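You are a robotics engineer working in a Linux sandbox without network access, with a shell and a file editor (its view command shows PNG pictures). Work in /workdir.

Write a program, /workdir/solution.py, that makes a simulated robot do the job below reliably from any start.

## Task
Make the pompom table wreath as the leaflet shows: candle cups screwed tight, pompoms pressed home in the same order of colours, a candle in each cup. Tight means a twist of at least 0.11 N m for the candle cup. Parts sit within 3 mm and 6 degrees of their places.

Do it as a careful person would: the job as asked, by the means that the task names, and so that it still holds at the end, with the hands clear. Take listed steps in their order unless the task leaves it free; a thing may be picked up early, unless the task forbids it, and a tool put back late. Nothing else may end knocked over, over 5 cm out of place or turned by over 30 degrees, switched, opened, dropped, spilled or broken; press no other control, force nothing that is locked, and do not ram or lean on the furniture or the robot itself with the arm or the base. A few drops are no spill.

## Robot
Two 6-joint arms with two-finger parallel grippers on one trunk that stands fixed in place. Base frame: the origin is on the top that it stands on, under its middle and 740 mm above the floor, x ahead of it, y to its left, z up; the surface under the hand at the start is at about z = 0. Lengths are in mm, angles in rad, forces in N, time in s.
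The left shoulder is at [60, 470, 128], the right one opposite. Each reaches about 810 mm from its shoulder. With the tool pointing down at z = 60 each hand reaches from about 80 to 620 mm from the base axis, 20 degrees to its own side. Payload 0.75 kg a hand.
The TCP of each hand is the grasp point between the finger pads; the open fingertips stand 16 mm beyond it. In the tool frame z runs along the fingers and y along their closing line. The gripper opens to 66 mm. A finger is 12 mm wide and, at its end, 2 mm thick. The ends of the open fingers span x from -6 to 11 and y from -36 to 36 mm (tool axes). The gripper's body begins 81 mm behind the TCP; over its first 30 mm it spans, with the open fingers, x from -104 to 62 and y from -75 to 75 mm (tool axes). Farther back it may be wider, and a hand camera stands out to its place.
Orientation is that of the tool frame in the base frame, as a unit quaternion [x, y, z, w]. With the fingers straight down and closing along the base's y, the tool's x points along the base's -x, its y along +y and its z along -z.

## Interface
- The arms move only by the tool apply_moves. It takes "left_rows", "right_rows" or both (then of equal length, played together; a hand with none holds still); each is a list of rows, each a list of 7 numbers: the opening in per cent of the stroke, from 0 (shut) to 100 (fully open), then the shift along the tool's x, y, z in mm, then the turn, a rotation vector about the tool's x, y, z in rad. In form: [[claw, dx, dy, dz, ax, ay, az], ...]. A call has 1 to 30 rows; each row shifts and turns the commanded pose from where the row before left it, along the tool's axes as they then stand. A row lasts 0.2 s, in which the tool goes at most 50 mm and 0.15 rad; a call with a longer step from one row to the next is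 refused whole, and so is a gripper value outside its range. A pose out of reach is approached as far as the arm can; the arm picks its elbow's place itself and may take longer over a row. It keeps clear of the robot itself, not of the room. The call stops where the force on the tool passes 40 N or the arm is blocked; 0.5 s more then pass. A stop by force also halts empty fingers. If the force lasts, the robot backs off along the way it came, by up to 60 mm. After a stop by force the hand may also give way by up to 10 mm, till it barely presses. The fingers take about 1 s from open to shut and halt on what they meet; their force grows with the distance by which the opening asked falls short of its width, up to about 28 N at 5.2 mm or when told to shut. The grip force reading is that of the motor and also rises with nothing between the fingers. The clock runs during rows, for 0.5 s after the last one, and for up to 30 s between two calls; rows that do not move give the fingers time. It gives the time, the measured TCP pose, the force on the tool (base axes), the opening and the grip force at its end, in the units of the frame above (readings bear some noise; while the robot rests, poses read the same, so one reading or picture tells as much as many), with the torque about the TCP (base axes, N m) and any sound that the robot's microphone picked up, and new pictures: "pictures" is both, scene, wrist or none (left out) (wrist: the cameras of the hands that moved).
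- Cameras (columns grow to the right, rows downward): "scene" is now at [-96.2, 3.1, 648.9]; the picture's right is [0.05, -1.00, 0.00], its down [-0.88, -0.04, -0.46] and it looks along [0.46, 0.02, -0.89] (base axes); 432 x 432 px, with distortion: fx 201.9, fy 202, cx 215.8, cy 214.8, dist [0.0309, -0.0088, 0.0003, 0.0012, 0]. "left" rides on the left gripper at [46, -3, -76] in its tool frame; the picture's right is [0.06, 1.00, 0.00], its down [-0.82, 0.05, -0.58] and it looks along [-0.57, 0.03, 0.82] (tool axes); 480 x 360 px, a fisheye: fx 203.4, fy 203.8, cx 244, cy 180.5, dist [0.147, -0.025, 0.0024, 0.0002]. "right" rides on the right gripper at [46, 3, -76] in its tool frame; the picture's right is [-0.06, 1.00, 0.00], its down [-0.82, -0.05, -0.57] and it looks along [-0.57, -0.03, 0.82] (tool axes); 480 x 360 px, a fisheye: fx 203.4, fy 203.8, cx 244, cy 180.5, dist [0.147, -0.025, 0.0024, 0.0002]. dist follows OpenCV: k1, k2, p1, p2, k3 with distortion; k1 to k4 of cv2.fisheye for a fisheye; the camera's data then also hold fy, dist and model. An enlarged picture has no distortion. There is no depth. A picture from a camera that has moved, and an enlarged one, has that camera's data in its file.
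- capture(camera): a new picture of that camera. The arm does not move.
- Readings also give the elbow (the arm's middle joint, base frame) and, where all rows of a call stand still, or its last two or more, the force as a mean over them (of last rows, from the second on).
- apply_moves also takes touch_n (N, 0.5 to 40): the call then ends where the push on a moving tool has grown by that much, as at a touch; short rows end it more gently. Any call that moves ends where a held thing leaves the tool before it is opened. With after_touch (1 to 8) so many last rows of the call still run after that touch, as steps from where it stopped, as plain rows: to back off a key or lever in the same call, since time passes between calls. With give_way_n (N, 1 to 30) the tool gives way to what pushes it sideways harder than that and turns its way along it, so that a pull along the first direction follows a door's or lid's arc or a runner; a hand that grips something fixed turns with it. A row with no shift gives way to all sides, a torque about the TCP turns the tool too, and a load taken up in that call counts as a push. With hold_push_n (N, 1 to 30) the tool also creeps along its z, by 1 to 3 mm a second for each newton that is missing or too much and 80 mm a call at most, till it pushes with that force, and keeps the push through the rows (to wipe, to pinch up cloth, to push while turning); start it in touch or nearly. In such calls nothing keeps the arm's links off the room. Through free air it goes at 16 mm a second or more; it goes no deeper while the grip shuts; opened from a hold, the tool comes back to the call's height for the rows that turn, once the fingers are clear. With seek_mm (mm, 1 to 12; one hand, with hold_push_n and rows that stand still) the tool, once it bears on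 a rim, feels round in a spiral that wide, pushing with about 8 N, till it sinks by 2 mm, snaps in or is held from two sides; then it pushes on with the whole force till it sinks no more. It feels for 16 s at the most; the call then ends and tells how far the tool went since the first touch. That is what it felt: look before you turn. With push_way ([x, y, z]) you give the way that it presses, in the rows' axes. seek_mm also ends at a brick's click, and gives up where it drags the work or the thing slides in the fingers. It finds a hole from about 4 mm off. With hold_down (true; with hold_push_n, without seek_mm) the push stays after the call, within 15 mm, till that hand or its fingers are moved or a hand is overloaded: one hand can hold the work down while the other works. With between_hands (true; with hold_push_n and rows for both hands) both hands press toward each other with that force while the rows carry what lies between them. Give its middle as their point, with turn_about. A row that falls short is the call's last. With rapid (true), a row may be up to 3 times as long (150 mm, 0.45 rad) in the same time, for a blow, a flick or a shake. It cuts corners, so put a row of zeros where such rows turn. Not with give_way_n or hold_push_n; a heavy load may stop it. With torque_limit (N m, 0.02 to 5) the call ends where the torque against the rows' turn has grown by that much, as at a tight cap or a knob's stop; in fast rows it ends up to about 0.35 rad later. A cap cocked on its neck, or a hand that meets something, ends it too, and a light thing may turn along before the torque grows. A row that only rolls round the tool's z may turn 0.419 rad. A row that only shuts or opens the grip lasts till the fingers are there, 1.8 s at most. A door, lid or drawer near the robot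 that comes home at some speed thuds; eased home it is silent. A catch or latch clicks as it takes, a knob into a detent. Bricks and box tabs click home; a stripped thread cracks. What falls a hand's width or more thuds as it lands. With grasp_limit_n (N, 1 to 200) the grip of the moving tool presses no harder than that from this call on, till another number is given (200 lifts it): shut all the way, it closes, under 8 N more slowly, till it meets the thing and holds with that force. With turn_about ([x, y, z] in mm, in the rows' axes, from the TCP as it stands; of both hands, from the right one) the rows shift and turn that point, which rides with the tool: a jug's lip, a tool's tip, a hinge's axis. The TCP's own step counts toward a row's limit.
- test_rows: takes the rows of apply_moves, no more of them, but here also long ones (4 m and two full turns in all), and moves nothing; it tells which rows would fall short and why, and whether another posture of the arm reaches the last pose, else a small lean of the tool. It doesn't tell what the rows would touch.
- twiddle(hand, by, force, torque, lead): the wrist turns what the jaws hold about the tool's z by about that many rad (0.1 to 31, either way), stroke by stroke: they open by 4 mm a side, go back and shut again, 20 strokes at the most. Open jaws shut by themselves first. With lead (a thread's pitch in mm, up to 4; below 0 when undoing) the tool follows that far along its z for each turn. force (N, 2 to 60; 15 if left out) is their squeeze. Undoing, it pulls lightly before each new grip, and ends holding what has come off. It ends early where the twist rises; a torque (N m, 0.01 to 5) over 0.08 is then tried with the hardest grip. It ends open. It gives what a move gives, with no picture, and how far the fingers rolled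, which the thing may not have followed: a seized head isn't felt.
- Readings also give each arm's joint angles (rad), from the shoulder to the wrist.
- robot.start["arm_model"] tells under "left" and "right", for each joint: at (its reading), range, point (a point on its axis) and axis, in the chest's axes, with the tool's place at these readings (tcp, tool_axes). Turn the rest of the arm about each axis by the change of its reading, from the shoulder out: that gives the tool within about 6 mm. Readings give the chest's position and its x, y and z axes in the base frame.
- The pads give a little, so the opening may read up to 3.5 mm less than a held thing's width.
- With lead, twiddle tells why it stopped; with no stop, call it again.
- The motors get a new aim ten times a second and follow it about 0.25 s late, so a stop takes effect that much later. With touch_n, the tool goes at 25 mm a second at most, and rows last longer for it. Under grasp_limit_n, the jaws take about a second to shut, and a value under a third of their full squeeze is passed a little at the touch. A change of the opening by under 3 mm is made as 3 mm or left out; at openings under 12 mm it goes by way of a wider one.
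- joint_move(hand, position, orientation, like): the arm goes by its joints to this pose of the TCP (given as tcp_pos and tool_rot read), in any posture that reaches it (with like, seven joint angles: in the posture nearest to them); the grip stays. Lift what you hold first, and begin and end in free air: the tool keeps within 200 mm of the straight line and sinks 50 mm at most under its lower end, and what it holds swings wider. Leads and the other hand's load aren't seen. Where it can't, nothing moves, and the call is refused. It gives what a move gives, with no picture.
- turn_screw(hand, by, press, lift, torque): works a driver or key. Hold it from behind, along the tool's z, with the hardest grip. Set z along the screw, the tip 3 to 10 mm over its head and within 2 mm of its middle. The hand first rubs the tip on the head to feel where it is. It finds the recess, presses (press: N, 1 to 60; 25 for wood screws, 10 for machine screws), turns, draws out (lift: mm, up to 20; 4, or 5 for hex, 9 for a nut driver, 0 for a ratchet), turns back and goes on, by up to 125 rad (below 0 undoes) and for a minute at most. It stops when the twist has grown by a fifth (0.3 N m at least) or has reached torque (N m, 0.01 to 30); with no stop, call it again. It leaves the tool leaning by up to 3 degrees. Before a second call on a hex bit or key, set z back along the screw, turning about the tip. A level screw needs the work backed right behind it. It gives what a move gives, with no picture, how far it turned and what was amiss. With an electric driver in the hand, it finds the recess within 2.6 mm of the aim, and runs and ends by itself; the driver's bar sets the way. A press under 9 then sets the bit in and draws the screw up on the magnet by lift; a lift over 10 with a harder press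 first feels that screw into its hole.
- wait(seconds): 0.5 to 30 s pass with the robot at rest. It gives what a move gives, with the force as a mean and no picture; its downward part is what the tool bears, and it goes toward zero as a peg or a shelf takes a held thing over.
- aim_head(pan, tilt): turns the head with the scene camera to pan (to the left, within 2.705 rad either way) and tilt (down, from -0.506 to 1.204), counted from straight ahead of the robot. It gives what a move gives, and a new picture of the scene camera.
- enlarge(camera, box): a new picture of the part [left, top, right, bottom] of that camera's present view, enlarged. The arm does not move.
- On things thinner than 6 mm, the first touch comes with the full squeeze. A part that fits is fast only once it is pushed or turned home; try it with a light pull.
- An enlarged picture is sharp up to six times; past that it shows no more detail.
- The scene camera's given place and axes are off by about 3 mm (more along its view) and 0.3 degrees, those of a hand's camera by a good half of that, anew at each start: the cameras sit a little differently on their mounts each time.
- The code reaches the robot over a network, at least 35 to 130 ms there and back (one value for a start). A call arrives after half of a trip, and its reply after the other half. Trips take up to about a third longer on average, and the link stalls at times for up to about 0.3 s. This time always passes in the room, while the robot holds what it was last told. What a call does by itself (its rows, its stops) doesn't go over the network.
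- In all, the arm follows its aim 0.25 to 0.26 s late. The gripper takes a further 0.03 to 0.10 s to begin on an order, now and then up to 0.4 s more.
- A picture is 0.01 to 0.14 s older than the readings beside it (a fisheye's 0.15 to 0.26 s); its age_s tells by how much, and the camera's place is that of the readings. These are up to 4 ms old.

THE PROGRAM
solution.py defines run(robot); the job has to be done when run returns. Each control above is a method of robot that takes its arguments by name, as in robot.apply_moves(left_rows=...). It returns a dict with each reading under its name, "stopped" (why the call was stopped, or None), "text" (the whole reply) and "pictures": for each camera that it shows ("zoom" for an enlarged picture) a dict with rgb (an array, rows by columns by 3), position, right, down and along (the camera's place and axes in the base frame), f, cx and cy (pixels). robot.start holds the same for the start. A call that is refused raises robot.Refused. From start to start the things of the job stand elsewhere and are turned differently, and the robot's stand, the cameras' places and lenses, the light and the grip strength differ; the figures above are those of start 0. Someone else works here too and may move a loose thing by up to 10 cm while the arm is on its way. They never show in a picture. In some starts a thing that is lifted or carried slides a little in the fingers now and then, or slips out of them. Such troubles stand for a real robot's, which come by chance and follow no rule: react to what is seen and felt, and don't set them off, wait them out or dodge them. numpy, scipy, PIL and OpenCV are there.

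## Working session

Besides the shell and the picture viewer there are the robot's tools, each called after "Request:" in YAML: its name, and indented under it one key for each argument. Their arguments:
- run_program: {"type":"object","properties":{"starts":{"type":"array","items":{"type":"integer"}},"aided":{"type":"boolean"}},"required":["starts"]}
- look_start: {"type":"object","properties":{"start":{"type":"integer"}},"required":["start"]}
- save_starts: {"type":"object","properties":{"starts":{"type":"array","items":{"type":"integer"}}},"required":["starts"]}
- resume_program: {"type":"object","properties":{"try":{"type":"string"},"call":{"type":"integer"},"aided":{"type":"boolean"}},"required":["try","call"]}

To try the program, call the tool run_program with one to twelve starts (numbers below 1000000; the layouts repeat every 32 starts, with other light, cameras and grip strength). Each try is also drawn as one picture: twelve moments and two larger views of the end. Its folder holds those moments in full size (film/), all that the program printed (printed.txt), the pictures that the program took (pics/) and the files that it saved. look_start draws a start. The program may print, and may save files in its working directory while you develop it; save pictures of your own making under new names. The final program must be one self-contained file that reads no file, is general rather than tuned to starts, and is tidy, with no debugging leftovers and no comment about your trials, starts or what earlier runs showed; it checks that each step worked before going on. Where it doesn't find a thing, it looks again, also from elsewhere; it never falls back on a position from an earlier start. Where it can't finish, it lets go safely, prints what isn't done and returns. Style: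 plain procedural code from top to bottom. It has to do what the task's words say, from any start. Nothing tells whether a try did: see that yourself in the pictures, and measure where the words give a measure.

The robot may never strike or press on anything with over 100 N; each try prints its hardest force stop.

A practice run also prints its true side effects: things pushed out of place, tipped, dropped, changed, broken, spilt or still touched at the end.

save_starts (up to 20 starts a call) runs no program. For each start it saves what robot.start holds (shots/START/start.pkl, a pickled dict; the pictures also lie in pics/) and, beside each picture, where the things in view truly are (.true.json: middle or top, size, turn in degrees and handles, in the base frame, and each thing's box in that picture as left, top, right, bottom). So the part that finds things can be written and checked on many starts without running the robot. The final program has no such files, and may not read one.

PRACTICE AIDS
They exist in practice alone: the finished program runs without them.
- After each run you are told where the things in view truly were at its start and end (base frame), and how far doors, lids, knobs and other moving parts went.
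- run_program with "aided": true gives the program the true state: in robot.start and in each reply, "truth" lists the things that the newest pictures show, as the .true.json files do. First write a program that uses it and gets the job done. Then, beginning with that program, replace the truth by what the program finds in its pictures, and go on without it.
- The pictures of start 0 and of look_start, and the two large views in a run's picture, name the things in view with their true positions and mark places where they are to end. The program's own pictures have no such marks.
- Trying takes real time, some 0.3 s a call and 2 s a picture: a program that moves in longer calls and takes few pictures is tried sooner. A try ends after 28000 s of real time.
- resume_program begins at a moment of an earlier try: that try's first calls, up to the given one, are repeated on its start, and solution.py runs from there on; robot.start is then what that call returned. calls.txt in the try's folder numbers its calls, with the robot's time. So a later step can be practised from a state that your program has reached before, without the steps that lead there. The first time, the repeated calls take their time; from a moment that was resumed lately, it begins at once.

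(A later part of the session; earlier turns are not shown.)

Request:
run_program:
  starts: [23,25,26,28,29,31,47,54,56,62,35,45]
  aided: true

```text
start 23: the program ran to its end; ended at 1522 s after 909 calls; force stops 0; side effects: none; picture: runs/019_start23/film.png
truly, at the start (base frame, mm): battery candle middle [294.0, 385.0, 72.0], turned -90.0 degrees; battery candle middle [394.0, 385.0, 72.0], turned -90.0 degrees; battery candle middle [294.0, -345.0, 72.0], turned -90.0 degrees; battery candle middle [394.0, -345.0, 72.0], turned -90.0 degrees; candle cup middle [526.0, 294.0, 25.0], turned -101.0 degrees; candle cup middle [507.0, 194.0, 25.0], turned -97.0 degrees; candle cup middle [504.0, -185.0, 25.0], turned -90.0 degrees; candle cup middle [498.0, -236.0, 25.0], turned 63.0 degrees; wreath pompom middle [349.0, 335.0, 39.0], turned -97.0 degrees; wreath pompom middle [241.0, -373.0, 31.0], turned 82.0 degrees; wreath pompom middle [118.0, 262.0, 18.0], turned -58.0 degrees; wreath pompom middle [344.0, -185.0, 42.0], turned -90.0 degrees; wreath pompom middle [419.0, 225.0, 42.0], turned -90.0 degrees; wreath pompom middle [419.0, -260.0, 42.0], turned -90.0 degrees; wreath pompom middle [281.0, 439.0, 31.0], turned 28.0 degrees; wreath pompom middle [226.0, -171.0, 30.0], turned -78.0 degrees
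truly, at the end (base frame, mm): battery candle middle [465.0, 103.0, 105.0], turned -128.0 degrees; battery candle middle [298.0, 104.0, 105.0], turned -140.0 degrees; battery candle middle [298.0, -63.0, 105.0], turned -50.0 degrees; battery candle middle [465.0, -64.0, 105.0], turned -89.0 degrees; candle cup middle [298.0, 104.0, 47.0], turned 5.0 degrees; candle cup middle [465.0, 103.0, 47.0], turned -86.0 degrees; candle cup middle [464.0, -64.0, 47.0], turned -96.0 degrees; candle cup middle [298.0, -63.0, 47.0], turned 16.0 degrees; wreath pompom middle [490.0, -25.0, 46.0], turned 3.0 degrees; wreath pompom middle [336.0, -89.0, 46.0], turned -114.0 degrees; wreath pompom middle [427.0, 129.0, 46.0], turned -133.0 degrees; wreath pompom middle [272.0, 65.0, 46.0], turned -40.0 degrees; wreath pompom middle [381.0, 138.0, 46.0], turned -20.0 degrees; wreath pompom middle [381.0, -98.0, 46.0], turned -56.0 degrees; wreath pompom middle [499.0, 20.0, 46.0], turned 102.0 degrees; wreath pompom middle [263.0, 20.0, 46.0], turned -86.0 degrees
The wreath is done.
20

start 25: the program ran to its end; ended at 1488 s after 881 calls; force stops 0; side effects: none; picture: runs/019_start25/film.png
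truly, at the start (base frame, mm): battery candle middle [294.0, 385.0, 72.0], turned -90.0 degrees; battery candle middle [394.0, 385.0, 72.0], turned -90.0 degrees; battery candle middle [294.0, -345.0, 72.0], turned -90.0 degrees; battery candle middle [394.0, -345.0, 72.0], turned -90.0 degrees; candle cup middle [541.0, 295.0, 25.0], turned 137.0 degrees; candle cup middle [504.0, 225.0, 25.0], turned -90.0 degrees; candle cup middle [489.0, -190.0, 25.0], turned 133.0 degrees; wreath pompom middle [507.0, 289.0, 36.0], turned -19.0 degrees; wreath pompom middle [269.0, -260.0, 42.0], turned -90.0 degrees; wreath pompom middle [231.0, 230.0, 30.0], turned -21.0 degrees; wreath pompom middle [344.0, -185.0, 42.0], turned -90.0 degrees; wreath pompom middle [419.0, 225.0, 42.0], turned -90.0 degrees; wreath pompom middle [485.0, -325.0, 31.0], turned 72.0 degrees; wreath pompom middle [219.0, 340.0, 31.0], turned 149.0 degrees; wreath pompom middle [72.0, -170.0, 18.0], turned 61.0 degrees; wreath pompom middle [344.0, 225.0, 42.0], turned -90.0 degrees
truly, at the end (base frame, mm): battery candle middle [464.0, 103.0, 105.0], turned -127.0 degrees; battery candle middle [298.0, 105.0, 105.0], turned -137.0 degrees; battery candle middle [296.0, -63.0, 105.0], turned -56.0 degrees; battery candle middle [462.0, -65.0, 105.0], turned -82.0 degrees; candle cup middle [463.0, -64.0, 47.0], turned 62.0 degrees; candle cup middle [465.0, 103.0, 47.0], turned -97.0 degrees; candle cup middle [298.0, 105.0, 47.0], turned -145.0 degrees; candle cup middle [296.0, -62.0, 47.0], turned 20.0 degrees; wreath pompom middle [427.0, 129.0, 46.0], turned 71.0 degrees; wreath pompom middle [489.0, -26.0, 46.0], turned -27.0 degrees; wreath pompom middle [272.0, 67.0, 46.0], turned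 33.0 degrees; wreath pompom middle [334.0, -88.0, 46.0], turned -102.0 degrees; wreath pompom middle [381.0, 138.0, 46.0], turned -109.0 degrees; wreath pompom middle [262.0, 22.0, 46.0], turned -115.0 degrees; wreath pompom middle [498.0, 19.0, 46.0], turned 93.0 degrees; wreath pompom middle [379.0, -98.0, 46.0], turned 170.0 degrees
The wreath is done.
20

start 26: the program ran to its end; ended at 1289 s after 811 calls; force stops 0; side effects: none; picture: runs/019_start26/film.png
truly, at the start (base frame, mm): battery candle middle [294.0, 385.0, 72.0], turned -90.0 degrees; battery candle middle [394.0, 385.0, 72.0], turned -90.0 degrees; battery candle middle [294.0, -345.0, 72.0], turned -90.0 degrees; battery candle middle [394.0, -345.0, 72.0], turned -90.0 degrees; candle cup middle [530.0, 324.0, 25.0], turned 142.0 degrees; candle cup middle [504.0, 225.0, 25.0], turned -90.0 degrees; candle cup middle [504.0, -185.0, 25.0], turned -90.0 degrees; candle cup middle [559.0, -235.0, 25.0], turned -90.0 degrees; wreath pompom middle [386.0, 434.0, 31.0], turned -100.0 degrees; wreath pompom middle [235.0, -287.0, 30.0], turned 180.0 degrees; wreath pompom middle [209.0, 228.0, 31.0], turned 123.0 degrees; wreath pompom middle [344.0, -185.0, 42.0], turned -90.0 degrees; wreath pompom middle [419.0, 225.0, 42.0], turned -90.0 degrees; wreath pompom middle [419.0, -260.0, 42.0], turned -90.0 degrees; wreath pompom middle [479.0, 422.0, 31.0], turned -98.0 degrees; wreath pompom middle [269.0, -185.0, 42.0], turned -90.0 degrees
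truly, at the end (base frame, mm): battery candle middle [460.0, 106.0, 105.0], turned -106.0 degrees; battery candle middle [293.0, 103.0, 105.0], turned -130.0 degrees; battery candle middle [297.0, -64.0, 105.0], turned -59.0 degrees; battery candle middle [464.0, -61.0, 105.0], turned -75.0 degrees; candle cup middle [293.0, 103.0, 47.0], turned -162.0 degrees; candle cup middle [460.0, 106.0, 47.0], turned -88.0 degrees; candle cup middle [296.0, -64.0, 47.0], turned -58.0 degrees; candle cup middle [463.0, -61.0, 47.0], turned -88.0 degrees; wreath pompom middle [268.0, 64.0, 46.0], turned -7.0 degrees; wreath pompom middle [488.0, -22.0, 46.0], turned -160.0 degrees; wreath pompom middle [421.0, 131.0, 46.0], turned 141.0 degrees; wreath pompom middle [335.0, -89.0, 46.0], turned -80.0 degrees; wreath pompom middle [376.0, 139.0, 46.0], turned -115.0 degrees; wreath pompom middle [260.0, 19.0, 46.0], turned 76.0 degrees; wreath pompom middle [496.0, 23.0, 46.0], turned 152.0 degrees; wreath pompom middle [380.0, -97.0, 46.0], turned -98.0 degrees
The wreath is done.
20

start 28: the program ran to its end; ended at 1368 s after 858 calls; force stops 0; side effects: none; picture: runs/019_start28/film.png
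truly, at the start (base frame, mm): battery candle middle [294.0, 385.0, 72.0], turned -90.0 degrees; battery candle middle [394.0, 385.0, 72.0], turned -90.0 degrees; battery candle middle [294.0, -345.0, 72.0], turned -90.0 degrees; battery candle middle [394.0, -345.0, 72.0], turned -90.0 degrees; candle cup middle [451.0, 368.0, 25.0], turned 177.0 degrees; candle cup middle [504.0, 225.0, 25.0], turned -90.0 degrees; candle cup middle [483.0, -191.0, 25.0], turned 106.0 degrees; candle cup middle [552.0, -251.0, 25.0], turned 143.0 degrees; wreath pompom middle [221.0, 403.0, 30.0], turned -94.0 degrees; wreath pompom middle [269.0, -260.0, 42.0], turned -90.0 degrees; wreath pompom middle [234.0, 207.0, 30.0], turned -42.0 degrees; wreath pompom middle [344.0, -185.0, 42.0], turned -90.0 degrees; wreath pompom middle [458.0, 202.0, 34.0], turned -17.0 degrees; wreath pompom middle [467.0, -397.0, 31.0], turned -163.0 degrees; wreath pompom middle [208.0, 316.0, 31.0], turned 79.0 degrees; wreath pompom middle [269.0, -185.0, 42.0], turned -90.0 degrees
truly, at the end (base frame, mm): battery candle middle [465.0, 105.0, 105.0], turned -54.0 degrees; battery candle middle [298.0, 104.0, 105.0], turned -137.0 degrees; battery candle middle [299.0, -63.0, 105.0], turned -64.0 degrees; battery candle middle [466.0, -62.0, 105.0], turned -74.0 degrees; candle cup middle [298.0, 104.0, 47.0], turned -10.0 degrees; candle cup middle [465.0, 105.0, 47.0], turned -90.0 degrees; candle cup middle [466.0, -62.0, 47.0], turned 98.0 degrees; candle cup middle [299.0, -63.0, 47.0], turned -100.0 degrees; wreath pompom middle [273.0, 66.0, 46.0], turned 39.0 degrees; wreath pompom middle [491.0, -24.0, 46.0], turned -8.0 degrees; wreath pompom middle [427.0, 130.0, 46.0], turned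 167.0 degrees; wreath pompom middle [337.0, -88.0, 46.0], turned -108.0 degrees; wreath pompom middle [500.0, 21.0, 46.0], turned 92.0 degrees; wreath pompom middle [264.0, 21.0, 46.0], turned -178.0 degrees; wreath pompom middle [382.0, 139.0, 46.0], turned 103.0 degrees; wreath pompom middle [383.0, -97.0, 46.0], turned -53.0 degrees
The wreath is done.
20

start 29: the program ran to its end; ended at 1719 s after 1339 calls; force stops 0; side effects: none; picture: runs/019_start29/film.png
truly, at the start (base frame, mm): battery candle middle [294.0, 385.0, 72.0], turned -90.0 degrees; battery candle middle [394.0, 385.0, 72.0], turned -90.0 degrees; battery candle middle [294.0, -345.0, 72.0], turned -90.0 degrees; battery candle middle [394.0, -345.0, 72.0], turned -90.0 degrees; candle cup middle [533.0, 393.0, 25.0], turned -84.0 degrees; candle cup middle [504.0, 225.0, 25.0], turned -90.0 degrees; candle cup middle [523.0, -163.0, 25.0], turned -11.0 degrees; candle cup middle [559.0, -229.0, 25.0], turned -180.0 degrees; wreath pompom middle [221.0, 361.0, 31.0], turned -170.0 degrees; wreath pompom middle [228.0, -403.0, 31.0], turned -144.0 degrees; wreath pompom middle [269.0, 225.0, 42.0], turned -90.0 degrees; wreath pompom middle [344.0, -185.0, 42.0], turned -90.0 degrees; wreath pompom middle [419.0, 225.0, 42.0], turned -90.0 degrees; wreath pompom middle [369.0, -417.0, 31.0], turned 162.0 degrees; wreath pompom middle [508.0, 365.0, 31.0], turned -1.0 degrees; wreath pompom middle [215.0, -182.0, 31.0], turned -162.0 degrees
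truly, at the end (base frame, mm): battery candle middle [464.0, 102.0, 105.0], turned -59.0 degrees; battery candle middle [298.0, 105.0, 105.0], turned -136.0 degrees; battery candle middle [295.0, -62.0, 105.0], turned -53.0 degrees; battery candle middle [461.0, -65.0, 105.0], turned -83.0 degrees; candle cup middle [298.0, 105.0, 47.0], turned -130.0 degrees; candle cup middle [465.0, 102.0, 47.0], turned -92.0 degrees; candle cup middle [462.0, -65.0, 47.0], turned -4.0 degrees; candle cup middle [295.0, -62.0, 47.0], turned -142.0 degrees; wreath pompom middle [271.0, 67.0, 46.0], turned 3.0 degrees; wreath pompom middle [488.0, -27.0, 46.0], turned 179.0 degrees; wreath pompom middle [427.0, 128.0, 46.0], turned -104.0 degrees; wreath pompom middle [333.0, -88.0, 46.0], turned -73.0 degrees; wreath pompom middle [382.0, 138.0, 46.0], turned -23.0 degrees; wreath pompom middle [498.0, 18.0, 46.0], turned -178.0 degrees; wreath pompom middle [262.0, 22.0, 46.0], turned 112.0 degrees; wreath pompom middle [378.0, -98.0, 46.0], turned -74.0 degrees
The wreath is done.
19

start 31: the program ran to its end; ended at 1772 s after 1128 calls; force stops 0; side effects: none; picture: runs/019_start31/film.png
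truly, at the start (base frame, mm): battery candle middle [294.0, 385.0, 72.0], turned -90.0 degrees; battery candle middle [394.0, 385.0, 72.0], turned -90.0 degrees; battery candle middle [294.0, -345.0, 72.0], turned -90.0 degrees; battery candle middle [394.0, -345.0, 72.0], turned -90.0 degrees; candle cup middle [448.0, 395.0, 25.0], turned -63.0 degrees; candle cup middle [504.0, 225.0, 25.0], turned -90.0 degrees; candle cup middle [490.0, -199.0, 25.0], turned 2.0 degrees; candle cup middle [508.0, -334.0, 25.0], turned -179.0 degrees; wreath pompom middle [288.0, 336.0, 33.0], turned -68.0 degrees; wreath pompom middle [283.0, -299.0, 36.0], turned 56.0 degrees; wreath pompom middle [166.0, 222.0, 30.0], turned -179.0 degrees; wreath pompom middle [344.0, -185.0, 42.0], turned -90.0 degrees; wreath pompom middle [419.0, 225.0, 42.0], turned -90.0 degrees; wreath pompom middle [419.0, -260.0, 42.0], turned -90.0 degrees; wreath pompom middle [427.0, 543.0, 25.0], turned -52.0 degrees; wreath pompom middle [269.0, -185.0, 42.0], turned -90.0 degrees
truly, at the end (base frame, mm): battery candle middle [462.0, 107.0, 105.0], turned -58.0 degrees; battery candle middle [295.0, 102.0, 105.0], turned -138.0 degrees; battery candle middle [300.0, -65.0, 105.0], turned -59.0 degrees; battery candle middle [466.0, -60.0, 105.0], turned -76.0 degrees; candle cup middle [295.0, 102.0, 47.0], turned -86.0 degrees; candle cup middle [461.0, 107.0, 47.0], turned -95.0 degrees; candle cup middle [466.0, -60.0, 47.0], turned 14.0 degrees; candle cup middle [299.0, -65.0, 47.0], turned -124.0 degrees; wreath pompom middle [422.0, 131.0, 46.0], turned 129.0 degrees; wreath pompom middle [339.0, -89.0, 46.0], turned 50.0 degrees; wreath pompom middle [491.0, -21.0, 46.0],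 turned -134.0 degrees; wreath pompom middle [270.0, 63.0, 46.0], turned -41.0 degrees; wreath pompom middle [377.0, 139.0, 46.0], turned -24.0 degrees; wreath pompom middle [263.0, 17.0, 46.0], turned 65.0 degrees; wreath pompom middle [498.0, 24.0, 46.0], turned 59.0 degrees; wreath pompom middle [384.0, -97.0, 46.0], turned -91.0 degrees
The wreath is done.
20

start 47: the program ran to its end; ended at 1750 s after 1107 calls; force stops 1, the hardest at 46 N; side effects: none; picture: runs/019_start47/film.png
truly, at the start (base frame, mm): battery candle middle [294.0, 435.0, 72.0], turned -90.0 degrees; battery candle middle [394.0, 435.0, 72.0], turned -90.0 degrees; battery candle middle [294.0, -295.0, 72.0], turned -90.0 degrees; battery candle middle [394.0, -295.0, 72.0], turned -90.0 degrees; candle cup middle [221.0, 470.0, 25.0], turned -113.0 degrees; candle cup middle [504.0, 275.0, 25.0], turned -90.0 degrees; candle cup middle [509.0, -117.0, 25.0], turned 8.0 degrees; candle cup middle [513.0, -256.0, 25.0], turned 89.0 degrees; wreath pompom middle [297.0, 502.0, 30.0], turned 77.0 degrees; wreath pompom middle [309.0, -351.0, 30.0], turned -136.0 degrees; wreath pompom middle [269.0, 275.0, 42.0], turned -90.0 degrees; wreath pompom middle [344.0, -135.0, 42.0], turned -90.0 degrees; wreath pompom middle [419.0, 275.0, 42.0], turned -90.0 degrees; wreath pompom middle [464.0, -383.0, 19.0], turned -32.0 degrees; wreath pompom middle [498.0, 365.0, 30.0], turned 10.0 degrees; wreath pompom middle [269.0, -135.0, 42.0], turned -90.0 degrees
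truly, at the end (base frame, mm): battery candle middle [457.0, 119.0, 105.0], turned -122.0 degrees; battery candle middle [292.0, 148.0, 105.0], turned -143.0 degrees; battery candle middle [263.0, -16.0, 105.0], turned -64.0 degrees; battery candle middle [427.0, -45.0, 105.0], turned -72.0 degrees; candle cup middle [293.0, 148.0, 47.0], turned -133.0 degrees; candle cup middle [457.0, 119.0, 47.0], turned -101.0 degrees; candle cup middle [427.0, -45.0, 47.0], turned 173.0 degrees; candle cup middle [263.0, -16.0, 47.0], turned 116.0 degrees; wreath pompom middle [261.0, 115.0, 46.0], turned 24.0 degrees; wreath pompom middle [459.0, -12.0, 46.0], turned -162.0 degrees; wreath pompom middle [424.0, 151.0, 46.0], turned -106.0 degrees; wreath pompom middle [296.0, -48.0, 46.0], turned -134.0 degrees; wreath pompom middle [381.0, 168.0, 46.0], turned -17.0 degrees; wreath pompom middle [476.0, 31.0, 46.0], turned 116.0 degrees; wreath pompom middle [244.0, 72.0, 46.0], turned 180.0 degrees; wreath pompom middle [339.0, -65.0, 46.0], turned -61.0 degrees
The wreath is done.
20

start 54: the program ran to its end; ended at 1612 s after 983 calls; force stops 0; side effects: none; picture: runs/019_start54/film.png
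truly, at the start (base frame, mm): battery candle middle [294.0, 385.0, 72.0], turned -90.0 degrees; battery candle middle [394.0, 385.0, 72.0], turned -90.0 degrees; battery candle middle [294.0, -345.0, 72.0], turned -90.0 degrees; battery candle middle [394.0, -345.0, 72.0], turned -90.0 degrees; candle cup middle [348.0, 453.0, 25.0], turned 177.0 degrees; candle cup middle [504.0, 225.0, 25.0], turned -90.0 degrees; candle cup middle [515.0, -182.0, 25.0], turned 132.0 degrees; candle cup middle [552.0, -322.0, 25.0], turned -92.0 degrees; wreath pompom middle [344.0, 300.0, 42.0], turned -90.0 degrees; wreath pompom middle [269.0, -260.0, 42.0], turned -90.0 degrees; wreath pompom middle [230.0, 227.0, 30.0], turned 18.0 degrees; wreath pompom middle [344.0, -185.0, 42.0], turned -90.0 degrees; wreath pompom middle [419.0, 225.0, 42.0], turned -90.0 degrees; wreath pompom middle [317.0, -390.0, 30.0], turned 85.0 degrees; wreath pompom middle [207.0, 406.0, 31.0], turned 143.0 degrees; wreath pompom middle [269.0, -185.0, 42.0], turned -90.0 degrees
truly, at the end (base frame, mm): battery candle middle [464.0, 101.0, 105.0], turned -54.0 degrees; battery candle middle [298.0, 103.0, 105.0], turned -137.0 degrees; battery candle middle [296.0, -64.0, 105.0], turned -54.0 degrees; battery candle middle [463.0, -66.0, 105.0], turned -83.0 degrees; candle cup middle [462.0, -66.0, 47.0], turned 176.0 degrees; candle cup middle [465.0, 101.0, 47.0], turned -87.0 degrees; candle cup middle [298.0, 103.0, 47.0], turned -179.0 degrees; candle cup middle [296.0, -64.0, 47.0], turned -15.0 degrees; wreath pompom middle [427.0, 127.0, 46.0], turned -157.0 degrees; wreath pompom middle [489.0, -28.0, 46.0], turned -26.0 degrees; wreath pompom middle [272.0, 65.0, 46.0],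 turned 116.0 degrees; wreath pompom middle [334.0, -90.0, 46.0], turned -104.0 degrees; wreath pompom middle [382.0, 137.0, 46.0], turned -12.0 degrees; wreath pompom middle [498.0, 17.0, 46.0], turned 101.0 degrees; wreath pompom middle [262.0, 20.0, 46.0], turned 20.0 degrees; wreath pompom middle [379.0, -99.0, 46.0], turned -109.0 degrees
The wreath is done.
20

start 56: the program ran to its end; ended at 1557 s after 977 calls; force stops 0; side effects: none; picture: runs/019_start56/film.png
truly, at the start (base frame, mm): battery candle middle [294.0, 385.0, 72.0], turned -90.0 degrees; battery candle middle [394.0, 385.0, 72.0], turned -90.0 degrees; battery candle middle [294.0, -345.0, 72.0], turned -90.0 degrees; battery candle middle [394.0, -345.0, 72.0], turned -90.0 degrees; candle cup middle [522.0, 418.0, 25.0], turned -22.0 degrees; candle cup middle [504.0, 225.0, 25.0], turned -90.0 degrees; candle cup middle [472.0, -187.0, 25.0], turned 6.0 degrees; wreath pompom middle [229.0, 417.0, 30.0], turned 20.0 degrees; wreath pompom middle [235.0, -377.0, 30.0], turned -27.0 degrees; wreath pompom middle [269.0, 225.0, 42.0], turned -90.0 degrees; wreath pompom middle [344.0, -185.0, 42.0], turned -90.0 degrees; wreath pompom middle [419.0, 225.0, 42.0], turned -90.0 degrees; wreath pompom middle [453.0, -376.0, 30.0], turned -118.0 degrees; wreath pompom middle [531.0, 310.0, 30.0], turned 115.0 degrees; wreath pompom middle [269.0, -185.0, 42.0], turned -90.0 degrees; wreath pompom middle [334.0, -451.0, 25.0], turned -104.0 degrees
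truly, at the end (base frame, mm): battery candle middle [466.0, 101.0, 105.0], turned -127.0 degrees; battery candle middle [299.0, 104.0, 105.0], turned -137.0 degrees; battery candle middle [297.0, -63.0, 105.0], turned -60.0 degrees; battery candle middle [464.0, -66.0, 105.0], turned -90.0 degrees; candle cup middle [299.0, 103.0, 47.0], turned -77.0 degrees; candle cup middle [466.0, 101.0, 47.0], turned -91.0 degrees; candle cup middle [464.0, -66.0, 47.0], turned -18.0 degrees; candle cup middle [297.0, -63.0, 47.0], turned -77.0 degrees; wreath pompom middle [273.0, 66.0, 46.0], turned 118.0 degrees; wreath pompom middle [490.0, -28.0, 46.0], turned 25.0 degrees; wreath pompom middle [428.0, 127.0, 46.0], turned -95.0 degrees; wreath pompom middle [335.0, -90.0, 46.0], turned -78.0 degrees; wreath pompom middle [383.0, 137.0, 46.0], turned -113.0 degrees; wreath pompom middle [500.0, 17.0, 46.0], turned 24.0 degrees; wreath pompom middle [264.0, 21.0, 46.0], turned 32.0 degrees; wreath pompom middle [380.0, -99.0, 46.0], turned -99.0 degrees
The wreath is done.
20

start 62: the program ran to its end; ended at 1403 s after 863 calls; force stops 0; side effects: none; picture: runs/019_start62/film.png
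truly, at the start (base frame, mm): battery candle middle [294.0, 385.0, 72.0], turned -90.0 degrees; battery candle middle [394.0, 385.0, 72.0], turned -90.0 degrees; battery candle middle [294.0, -345.0, 72.0], turned -90.0 degrees; battery candle middle [394.0, -345.0, 72.0], turned -90.0 degrees; candle cup middle [337.0, 453.0, 25.0], turned 151.0 degrees; candle cup middle [476.0, 220.0, 25.0], turned -21.0 degrees; candle cup middle [504.0, -185.0, 25.0], turned -90.0 degrees; candle cup middle [512.0, -242.0, 25.0], turned 58.0 degrees; wreath pompom middle [144.0, 274.0, 18.0], turned 78.0 degrees; wreath pompom middle [251.0, -388.0, 30.0], turned 96.0 degrees; wreath pompom middle [269.0, 225.0, 42.0], turned -90.0 degrees; wreath pompom middle [344.0, -185.0, 42.0], turned -90.0 degrees; wreath pompom middle [419.0, 225.0, 42.0], turned -90.0 degrees; wreath pompom middle [338.0, -292.0, 35.0], turned -126.0 degrees; wreath pompom middle [464.0, 333.0, 31.0], turned 57.0 degrees; wreath pompom middle [223.0, -173.0, 31.0], turned 30.0 degrees
truly, at the end (base frame, mm): battery candle middle [467.0, 103.0, 105.0], turned -127.0 degrees; battery candle middle [300.0, 107.0, 105.0], turned -137.0 degrees; battery candle middle [296.0, -60.0, 105.0], turned -55.0 degrees; battery candle middle [462.0, -64.0, 105.0], turned -75.0 degrees; candle cup middle [300.0, 107.0, 47.0], turned 119.0 degrees; candle cup middle [467.0, 103.0, 47.0], turned -18.0 degrees; candle cup middle [463.0, -64.0, 47.0], turned -115.0 degrees; candle cup middle [296.0, -60.0, 47.0], turned -37.0 degrees; wreath pompom middle [273.0, 69.0, 46.0], turned 29.0 degrees; wreath pompom middle [489.0, -26.0, 46.0], turned 166.0 degrees; wreath pompom middle [429.0, 129.0, 46.0], turned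 1.0 degrees; wreath pompom middle [333.0, -87.0, 46.0], turned -103.0 degrees; wreath pompom middle [384.0, 139.0, 46.0], turned -114.0 degrees; wreath pompom middle [499.0, 19.0, 46.0], turned -107.0 degrees; wreath pompom middle [263.0, 24.0, 46.0], turned 89.0 degrees; wreath pompom middle [378.0, -97.0, 46.0], turned 155.0 degrees
The wreath is done.
20

start 35: the program ran to its end; ended at 1518 s after 905 calls; force stops 0; side effects: none; picture: runs/019_start35/film.png
truly, at the start (base frame, mm): battery candle middle [294.0, 335.0, 72.0], turned -90.0 degrees; battery candle middle [394.0, 335.0, 72.0], turned -90.0 degrees; battery candle middle [294.0, -395.0, 72.0], turned -90.0 degrees; battery candle middle [394.0, -395.0, 72.0], turned -90.0 degrees; candle cup middle [451.0, 328.0, 25.0], turned 106.0 degrees; candle cup middle [514.0, 147.0, 25.0], turned -124.0 degrees; candle cup middle [504.0, -235.0, 25.0], turned -90.0 degrees; candle cup middle [533.0, -330.0, 25.0], turned 142.0 degrees; wreath pompom middle [526.0, 288.0, 31.0], turned -137.0 degrees; wreath pompom middle [262.0, -445.0, 31.0], turned 1.0 degrees; wreath pompom middle [228.0, 153.0, 30.0], turned 19.0 degrees; wreath pompom middle [344.0, -235.0, 42.0], turned -90.0 degrees; wreath pompom middle [419.0, 175.0, 42.0], turned -90.0 degrees; wreath pompom middle [338.0, -348.0, 35.0], turned 166.0 degrees; wreath pompom middle [419.0, 250.0, 42.0], turned -90.0 degrees; wreath pompom middle [233.0, -238.0, 30.0], turned -35.0 degrees
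truly, at the end (base frame, mm): battery candle middle [457.0, 62.0, 105.0], turned -123.0 degrees; battery candle middle [290.0, 56.0, 105.0], turned -130.0 degrees; battery candle middle [463.0, -105.0, 105.0], turned 6.0 degrees; battery candle middle [296.0, -111.0, 105.0], turned -45.0 degrees; candle cup middle [290.0, 56.0, 47.0], turned 77.0 degrees; candle cup middle [457.0, 62.0, 47.0], turned -120.0 degrees; candle cup middle [463.0, -105.0, 47.0], turned -46.0 degrees; candle cup middle [296.0, -111.0, 47.0], turned -178.0 degrees; wreath pompom middle [418.0, 86.0, 46.0], turned 148.0 degrees; wreath pompom middle [487.0, -66.0, 46.0], turned -134.0 degrees; wreath pompom middle [266.0, 16.0, 46.0], turned 32.0 degrees; wreath pompom middle [335.0, -135.0, 46.0], turned 24.0 degrees; wreath pompom middle [372.0, 93.0, 46.0], turned -16.0 degrees; wreath pompom middle [381.0, -143.0, 46.0], turned 101.0 degrees; wreath pompom middle [259.0, -29.0, 46.0], turned 149.0 degrees; wreath pompom middle [495.0, -20.0, 46.0], turned -124.0 degrees
The wreath is done.
20

start 45: the program ran to its end; ended at 1357 s after 828 calls; force stops 0; side effects: none; picture: runs/019_start45/film.png
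truly, at the start (base frame, mm): battery candle middle [294.0, 335.0, 72.0], turned -90.0 degrees; battery candle middle [394.0, 335.0, 72.0], turned -90.0 degrees; battery candle middle [294.0, -395.0, 72.0], turned -90.0 degrees; battery candle middle [394.0, -395.0, 72.0], turned -90.0 degrees; candle cup middle [449.0, 382.0, 25.0], turned -56.0 degrees; candle cup middle [474.0, 167.0, 25.0], turned 82.0 degrees; candle cup middle [479.0, -242.0, 25.0], turned 101.0 degrees; candle cup middle [518.0, -405.0, 25.0], turned 112.0 degrees; wreath pompom middle [221.0, 348.0, 31.0], turned 151.0 degrees; wreath pompom middle [269.0, -310.0, 42.0], turned -90.0 degrees; wreath pompom middle [211.0, 154.0, 31.0], turned -104.0 degrees; wreath pompom middle [344.0, -235.0, 42.0], turned -90.0 degrees; wreath pompom middle [419.0, 175.0, 42.0], turned -90.0 degrees; wreath pompom middle [419.0, -310.0, 42.0], turned -90.0 degrees; wreath pompom middle [450.0, 309.0, 31.0], turned 92.0 degrees; wreath pompom middle [225.0, -229.0, 30.0], turned 9.0 degrees
truly, at the end (base frame, mm): battery candle middle [465.0, 55.0, 105.0], turned -47.0 degrees; battery candle middle [298.0, 56.0, 105.0], turned -129.0 degrees; battery candle middle [464.0, -112.0, 105.0], turned -74.0 degrees; battery candle middle [297.0, -111.0, 105.0], turned -53.0 degrees; candle cup middle [464.0, -111.0, 47.0], turned 150.0 degrees; candle cup middle [465.0, 55.0, 47.0], turned 73.0 degrees; candle cup middle [297.0, -111.0, 47.0], turned 122.0 degrees; candle cup middle [298.0, 56.0, 47.0], turned 178.0 degrees; wreath pompom middle [272.0, 18.0, 46.0], turned -6.0 degrees; wreath pompom middle [490.0, -73.0, 46.0], turned -23.0 degrees; wreath pompom middle [426.0, 81.0, 46.0], turned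 173.0 degrees; wreath pompom middle [335.0, -137.0, 46.0], turned -90.0 degrees; wreath pompom middle [381.0, 90.0, 46.0], turned -20.0 degrees; wreath pompom middle [380.0, -146.0, 46.0], turned -26.0 degrees; wreath pompom middle [263.0, -27.0, 46.0], turned 174.0 degrees; wreath pompom middle [499.0, -28.0, 46.0], turned -167.0 degrees
The wreath is done.
20
```

```bash
cd /workdir && for d in runs/019_start*; do echo "== $d"; grep "TROUBLE\|GIVE\|REST\|STRUCK\| way\|short\|real time\|DRAG" $d/dbg.txt | cut -c1-150 | head -24; done
```

```text
== runs/019_start23
[300] way -12.073
[301] way -12.073
[376] REST 2.292 gre(-259.9,-314.2,22.0 T68/-42 c0.0)
[381] way -12.514
[382] way -12.839
[393] way -11.855
[444] REST 2.064 gre(-235.6,-14.2,22.0 T68/-101 c0.0)
[464] REST 3.85 gre(-259.9,-314.2,22.0 T90/-180 c0.0)
[464] way -24.28
[465] way -26.406
[466] way -31.366
[467] TROUBLE the arm finds no way to a pose
[490] REST 3.25 gre(-259.9,-314.2,22.0 T90/-180 c0.0)
[490] way -9.877
[496] way -18.502
[497] way -17.711
[631] way -18.824
[698] REST 1.6 sil(-261.1,235.8,22.0 T68/141 c0.0)
[909] real time 2777.049 20
== runs/019_start25
[114] REST 0.375 cup(-235.0,-21.2,15.7 c0.0)
[250] REST 1.844 gre(-259.9,128.9,22.0 T68/136 c0.0)
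[269] REST 0.498 cup(-235.0,-21.2,15.7 c0.0)
[534] REST 1.307 red(-260.2,-271.1,22.0 T68/-141 c0.0)
[582] REST 1.363 red(-259.8,228.9,22.0 T68/141 c0.0)
[582] way -11.644
[662] REST 1.411 sil(-259.8,228.9,22.0 T68/72 c0.0)
[662] way -12.063
[663] way -12.058
[703] TROUBLE the cup part isn't where it was seen
[881] real time 2661.567 20
== runs/019_start26
[271] REST 0.73 gre(-256.5,133.7,22.0 T68/101 c0.0)
[314] REST 1.2 gre(-256.5,133.7,22.0 T68/136 c0.0)
[393] REST 1.559 gre(-257.5,-266.3,22.0 T68/-141 c0.0)
[534] REST 1.594 red(-256.5,133.7,22.0 T68/101 c0.0)
[811] real time 2453.709 20
== runs/019_start28
[112] REST 0.509 cup(-266.8,132.2,15.7 c0.0)
[221] TROUBLE the place for the cup part isn't where it was
[384] REST 1.417 gre(-266.9,182.2,22.0 T68/104 c0.0)
[384] way -9.398
[551] REST 1.452 red(-265.9,-267.8,22.0 T68/-141 c0.0)
[597] REST 1.719 red(-267.0,232.2,22.0 T68/72 c0.0)
[858] real time 2552.715 20
== runs/019_start29
[111] REST 1.283 cup(-253.9,233.9,15.7 c0.0)
[322] REST 1.843 gre(-253.9,233.9,22.0 T68/72 c0.0)
[322] way -21.738
[323] way -21.034
[537] REST 1.545 red(-255.3,-266.1,22.0 T68/-72 c0.0)
[537] way -16.063
[538] way -16.052
[609] TROUBLE the silver part isn't where it was seen
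[700] REST 3.0 sil(-229.6,-16.2,22.0 T90/135 c0.0)
[733] REST 0.602 sil(-253.9,233.9,22.0 T68/106 c0.0)
[779] REST 0.6 sil(-255.3,-266.1,22.0 T68/-106 c0.0)
[821] TROUBLE the silver part isn't where it was seen
[862] TROUBLE the silver part isn't where it was seen
[934] TROUBLE the silver part isn't where it was seen
[1006] TROUBLE the silver part isn't where it was seen
[1047] TROUBLE the silver part isn't where it was seen
[1070] TROUBLE no silver part is in reach
[1091] TROUBLE no silver part is in reach
[1112] TROUBLE no silver part is in reach
[1133] TROUBLE no silver part is in reach
[1154] TROUBLE no silver part is in reach
[1175] TROUBLE no silver part is in reach
[1196] TROUBLE no silver part is in reach
[1217] TROUBLE no silver part is in reach
== runs/019_start31
[116] REST 0.52 cup(-259.9,127.8,15.7 c0.0)
[206] REST 0.589 cup(-260.8,-272.2,15.7 c0.0)
[251] REST 0.599 cup(-260.8,-272.2,15.7 c0.0)
[372] REST 0.797 gre(-259.9,127.8,22.0 T68/101 c0.0)
[410] TROUBLE the green part isn't where it was seen
[493] TROUBLE the green part isn't where it was seen
[514] TROUBLE the green part isn't where it was seen
[535] TROUBLE the green part isn't where it was seen
[556] TROUBLE the green part isn't where it was seen
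[577] TROUBLE the green part isn't where it was seen
[598] TROUBLE the green part isn't where it was seen
[619] TROUBLE the green part isn't where it was seen
[647] REST 7.926 gre(-235.2,-22.2,22.0 T112/37 c0.0)
[664] REST 1.545 gre(-260.8,-272.2,22.0 T68/-141 c0.0)
[664] way -24.964
[665] way -24.963
[666] way -24.962
[667] TROUBLE the arm finds no way to a pose
[690] REST 0.945 gre(-260.8,-272.2,22.0 T68/-141 c0.0)
[690] way -13.184
[831] REST 0.724 red(-259.7,227.8,22.0 T68/106 c0.0)
[909] REST 1.733 sil(-259.7,227.8,22.0 T68/141 c0.0)
[987] REST 1.186 sil(-260.8,-272.2,22.0 T68/-72 c0.0)
[1128] real time 3183.26 20
== runs/019_start35
[52] DRAG [-0.02, -0.22, -0.0] [-4.0, 8.0, 0.05] [-108.8, 45.69, 33.0]
[126] REST 0.546 cup(-256.6,276.0,15.7 c0.0)
[221] REST 0.434 cup(-256.2,-124.0,15.7 c0.0)
[379] REST 0.601 gre(-256.6,276.0,22.0 T68/106 c0.0)
[448] way -11.584
[459] way -19.569
[504] REST 3.523 red(-256.2,-124.0,22.0 T90/-67 c0.0)
[626] REST 0.927 red(-256.1,-224.0,22.0 T68/-106 c0.0)
[702] REST 1.61 sil(-256.6,276.0,22.0 T68/72 c0.0)
[702] way -11.096
[905] real time 2698.14 20
== runs/019_start45
[231] REST 0.547 cup(-225.7,31.2,15.7 c0.0)
[315] way -18.505
[316] way -18.505
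[317] way -18.505
[318] TROUBLE the arm finds no way to a pose
[340] way -21.938
[495] REST 1.705 red(-251.6,281.1,22.0 T68/72 c0.0)
[495] way -15.135
[496] way -14.079
[549] REST 1.329 red(-249.9,-218.9,22.0 T68/-72 c0.0)
[628] REST 1.61 sil(-251.6,281.1,22.0 T68/72 c0.0)
[828] real time 2701.28 20
== runs/019_start47
[109] way -17.554
[110] way -16.497
[119] way -24.374
[120] way -24.017
[121] way -24.811
[122] TROUBLE the arm finds no way to a pose
[145] REST 1.006 cup(-259.0,176.7,15.7 c0.0)
[145] way -13.284
[269] DRAG [-2.82, -2.04, 0.0] [-16.0, -20.0, -0.2] [-109.3, -44.47, 33.0]
[291] REST 0.608 cup(-258.6,-273.3,15.7 c0.0)
[296] DRAG [-12.73, -10.72, -0.08] [-16.0, -20.0, -0.2] [-115.87, -22.33, 33.0]
[317] REST 0.174 cup(-258.6,-273.3,15.7 c0.0)
[322] DRAG [-12.97, -11.39, -0.09] [-16.0, -20.0, -0.2] [-98.55, -64.9, 33.0]
[343] REST 0.117 cup(-258.6,-273.3,15.7 c0.0)
[348] DRAG [-14.19, -12.71, -0.1] [-16.0, -20.0, -0.2] [-98.55, -64.9, 33.0]
[373] TROUBLE the place for the cup part isn't where it was
[444] TROUBLE stopped in row 1 (right hand): the held thing left the tool; the commanded pose is now the measured one
[514] REST 1.644 gre(-259.0,176.7,22.0 T68/72 c0.0)
[514] way -22.112
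[515] way -22.112
[596] REST 1.446 gre(-258.6,-273.3,22.0 T68/-138 c0.0)
[707] REST 1.661 red(-258.6,-273.3,22.0 T68/-104 c0.0)
[715] TROUBLE the red part isn't where it was seen
[764] TROUBLE stopped in row 5 (right hand): the force on the tool passed its limit at 46 N (the readings are from after the stop); the commanded pose
== runs/019_start54
[117] REST 0.442 cup(-243.0,-23.9,15.7 c0.0)
[131] TROUBLE the grip missed the cup part
[259] REST 1.557 cup(-268.3,-273.9,19.2 T15/-106 c0.0)
[305] REST 0.582 cup(-268.3,-273.9,15.7 c0.0)
[379] REST 0.6 cup(-243.0,-23.9,15.7 c0.0)
[379] way -13.455
[380] way -13.456
[483] REST 0.806 gre(-267.8,226.1,22.0 T68/106 c0.0)
[644] way -17.37
[645] way -17.465
[646] way -17.462
[647] TROUBLE the arm finds no way to a pose
[672] way -18.666
[835] REST 0.77 sil(-268.3,-273.9,22.0 T68/-106 c0.0)
[983] real time 2977.127 20
== runs/019_start56
[212] TROUBLE the place for the cup part isn't where it was
[310] way -8.243
[320] REST 1.63 gre(-261.2,230.4,22.0 T68/141 c0.0)
[401] REST 1.282 gre(-261.9,-269.6,22.0 T68/-141 c0.0)
[401] way -11.335
[419] REST 0.727 gre(-261.9,-269.6,22.0 T68/-106 c0.0)
[439] REST 2.325 gre(-261.9,-269.6,22.0 T68/-175 c0.0)
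[547] REST 1.607 red(-261.2,230.4,22.0 T68/141 c0.0)
[593] REST 0.602 red(-261.9,-269.6,22.0 T68/-106 c0.0)
[594] TROUBLE stopped in row 17 (right hand): the held thing left the tool; the commanded pose is now the measured one
[649] TROUBLE the red part didn't go home
[673] REST 0.682 red(-261.2,230.4,22.0 T68/106 c0.0)
[759] REST 0.6 sil(-261.2,230.4,22.0 T68/106 c0.0)
[836] REST 1.744 sil(-261.9,-269.6,22.0 T68/-72 c0.0)
[836] way -14.582
[837] way -14.588
[977] real time 2934.261 20
== runs/019_start62
[409] REST 2.557 gre(-251.8,-324.8,22.0 T90/-111 c0.0)
[409] way -11.693
[457] REST 0.6 red(-252.1,-274.8,22.0 T68/-106 c0.0)
[540] REST 0.913 red(-254.6,225.2,22.0 T68/106 c0.0)
[586] REST 2.189 red(-252.1,-274.8,22.0 T68/-175 c0.0)
[663] REST 1.391 sil(-254.6,225.2,22.0 T68/72 c0.0)
[863] real time 2624.201 20
```

```bash
cd /workdir && cat dev/span.sh; X='close\|feel\| in \|axis' W=260 dev/span.sh 019_start29 585 880 | head -90
```

```text
#!/bin/bash
# span.sh run from to
awk -v a=$2 -v b=$3 '{n=substr($1,2)+0} n>=a&&n<=b' runs/$1/dbg.txt | grep -v "${X:-\] learn\|\] survey\|screw\|press}" | sed -e 's/, /,/g' -e 's/\.0\b//g' | cut -c1-${W:-150}
[585] lifted [-0.8,2.53,25.66]
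[588] load silver 1 [2.24,-0,2.6] [2.92,0.12,1.19]
[588] DELIVER left silver 1 0.721
[588] sight [0,0,20,0] 1 0.35
[591] learn left 2 2 0.109 0.117 pre 1.38 ring [376.7,16.96,-0.72]
[591] mouth [0.06,0.03,-0] sil(107.8,41.4,111.1 c0)  [-0.48,0.72]
[601] learn left 1 1 0.021 0.021 pre 2.117 ring [376.93,16.52,-0.7]
[601] stands 0.988 [0.55,0.85,1.81] False 
[605] press [0.59,0.67,-1.1] [2.8,-3.6,13.1] True
[605] press [0.59,0.67,-1.1] [2.8,-3.6,13.1] True
[606] FASTENED silver 1 True 956.8
[606] PICK left sil(-61.3,439.6,30.3 T45/143 c1.6) 3.426 True 32 -0.389 0
[609] learn left 3 3 0.129 0.161 pre 4.976 ring [376.93,16.52,-0.7]
[609] TROUBLE the silver part isn't where it was seen
[623] ring match 14.93 [376.93,16.78,-0.01] [376.93,16.52,-0.01]
[632] survey [0,0,0,1,0] can(-90,365,59 c3) can(10,365,59 c3) can(-90,-365,59 c3) can(10,-365,59 c3) sil(61.7,-412.9,32.3 T98/-104 c1.7) sil(65.3,-180.4,46.2 T94/140 c1.6)
[635] learn left 2 2 0.126 0.164 pre 2.542 ring [376.93,16.52,-0.7]
[638] learn left 5 5 0.13 0.155 pre 2.058 ring [376.81,15.7,-0.55]
[641] learn left 5 5 0.145 0.223 pre 1.982 ring [377,15.13,-0.56]
[644] learn left 7 7 0.245 0.41 pre 1.045 ring [376.88,15.59,-0.56]
[647] learn left 4 3 0.141 0.17 pre 2.24 ring [376.74,15.61,-0.62]
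[650] learn left 6 4 0.173 0.429 pre 0.714 ring [376.7,15.97,-0.64]
[653] learn left 5 5 0.064 0.129 pre 0.757 ring [376.7,15.97,-0.64]
[656] learn left 2 2 0.19 0.208 pre 3.576 ring [376.7,15.97,-0.64]
[663] learn right 3 3 0.101 0.813 pre 1.715 ring [376.68,16.1,-0.63]
[666] learn right 6 6 0.102 0.669 pre 1.591 ring [376.67,16.21,-0.61]
[669] learn right 6 6 0.122 0.337 pre 1.641 ring [376.6,16.3,-0.64]
[672] learn right 8 7 0.238 0.492 pre 1.103 ring [376.56,16.43,-0.67]
[675] learn right 2 2 0.306 0.385 pre 0.743 ring [376.51,16.58,-0.66]
[678] learn right 6 5 0.115 1.116 pre 1.904 ring [376.56,16.55,-0.65]
[681] learn right 1 1 0.049 0.049 pre 0.908 ring [376.57,16.56,-0.65]
[690] PICK right sil(64.7,-415.4,30.3 T60/-93 c1.8) 18.102 True 40 0.389 0
[693] learn right 6 6 0.104 0.618 pre 2.663 ring [376.56,16.59,-0.65]
[694] refine 0.891 sil(63.9,-415.1,30.5 T96/-100 c1.8) 
[698] grip 40.6 False 104 [0.03,1.07,0.27]
[699] lifted [-3.67,-0.28,25.75]
[700] REST 3 sil(-229.6,-16.2,22 T90/135 c0)
[709] learn left 2 2 0.113 0.164 pre 2.383 ring [376.56,16.59,-0.65]
[712] learn left 5 5 0.172 0.469 pre 1.993 ring [376.54,16.56,-0.64]
[715] learn left 5 5 0.225 0.397 pre 2.056 ring [376.56,16.53,-0.65]
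[718] learn left 7 7 0.316 0.35 pre 1.038 ring [376.56,16.48,-0.64]
[721] learn left 3 3 0.196 0.267 pre 1.888 ring [376.57,16.47,-0.64]
[721] PICK left sil(-229.6,-16.2,22 T90/135 c1) 7.375 False 72 0 0
[724] learn left 5 4 0.254 1.039 pre 2.528 ring [376.61,16.48,-0.64]
[725] refine 0.905 sil(-227,-16.6,21.4 T84/136 c1) 
[729] grip 40.6 True 48 [-0.56,-0.72,-1.1]
[730] lifted [0.74,1.27,28.74]
[733] load silver 0.963 [3.54,0,2.13] [2.33,0.08,2.31]
[733] REST 0.602 sil(-253.9,233.9,22 T68/106 c0)
[738] PICK left sil(-253.9,233.9,22 T68/106 c1) 1.07 True 32 0 0
[741] learn left 1 1 0.043 0.043 pre 1.422 ring [376.61,16.48,-0.64]
[742] refine 1 sil(-275,233.2,21.4 T65/83 c1) 
[747] grip 40.6 True 32 [0.5,0.06,0.63]
[748] lifted [-0.27,0.42,29.14]
[751] load silver 0.982 [2.04,-0,3.47] [3.68,0.48,0.05]
[751] DELIVER left silver 5 0.802
[751] sight [0,0,0,0] 1 0.135
[754] learn left 4 4 0.212 0.937 pre 2.168 ring [376.68,16.46,-0.67]
[754] mouth [0.16,0.03,-0] sil(-45.3,109.6,90.9 c0)  [-0.82,-0.2]
[762] learn left 6 5 0.147 0.275 pre 2.288 ring [376.95,16.55,-0.56]
[762] stands 0.975 [-0.05,0.22,2.24] False 
[765] press [-0.37,-0.49,-0.65] [0.8,0.9,12.4] True
[765] press [-0.37,-0.49,-0.65] [0.8,0.9,12.4] True
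[766] FASTENED silver 5 True 1175.2
[767] PICK right sil(78.4,-185.3,30.5 T87/139 c1.8) 6.028 True 56 0.389 0
[770] learn right 6 5 0.072 0.143 pre 1.376 ring [376.26,17.42,-0.68]
[771] refine 0.991 sil(79.3,-185.1,30.3 T91/137 c1.8) 
[777] grip 40.2 False 72 [-0.48,-0.72,-0.51]
[778] lifted [-1.09,-0.61,24.92]
[779] REST 0.6 sil(-255.3,-266.1,22 T68/-106 c0)
[784] PICK right sil(-255.3,-266.1,22 T68/-106 c1) 1.05 True 32 0 0
[788] refine 0.995 sil(-239.5,-273.8,21.2 T72/-126 c1) 
[793] grip 39.8 True 32 [0.09,-0.48,-0.46]
[794] lifted [-1.06,-1.89,27.22]
[797] load silver 1 [2.54,0,2.44] [2.5,0.56,-0.59]
[797] DELIVER right silver 9 1.879
[797] sight [0,0,0,0] 1 0.002
[800] learn right 1 1 0.04 0.04 pre 0.36 ring [375.94,17.19,-0.47]
[800] mouth [0.02,-0.02,0] sil(-109.9,-40.4,92.7 c0)  [0.22,-0.87]
[811] stands 0.928 [0.26,-0.09,1.59] False 
[816] press [0.49,-0.91,-0.93] [0.6,1.7,14.9] True
[816] press [0.49,-0.91,-0.93] [0.6,1.7,14.9] True
[817] FASTENED silver 9 True 1259.4
[818] PICK left sil(197,108,29.3 T55/46 c1) 24.025 False 40 -0.605 -2.5
[821] learn left 2 1 0.071 0.071 pre 4.266 ring [375.94,17.19,-0.47]
[821] TROUBLE the silver part isn't where it was seen
[835] ring match 14.925 [376.82,16.88,-0.01] [375.94,17.19,-0.01]
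[844] survey [0,0,0,1,0] can(-90,365,59 c3) can(10,365,59 c3) can(-90,-365,59 c3) can(10,-365,59 c3)
[847] learn right 3 3 0.035 0.064 pre 1.414 ring [375.91,17.97,-0.37]
[850] learn right 5 5 0.081 0.181 pre 0.95 ring [375.91,17.97,-0.37]
```

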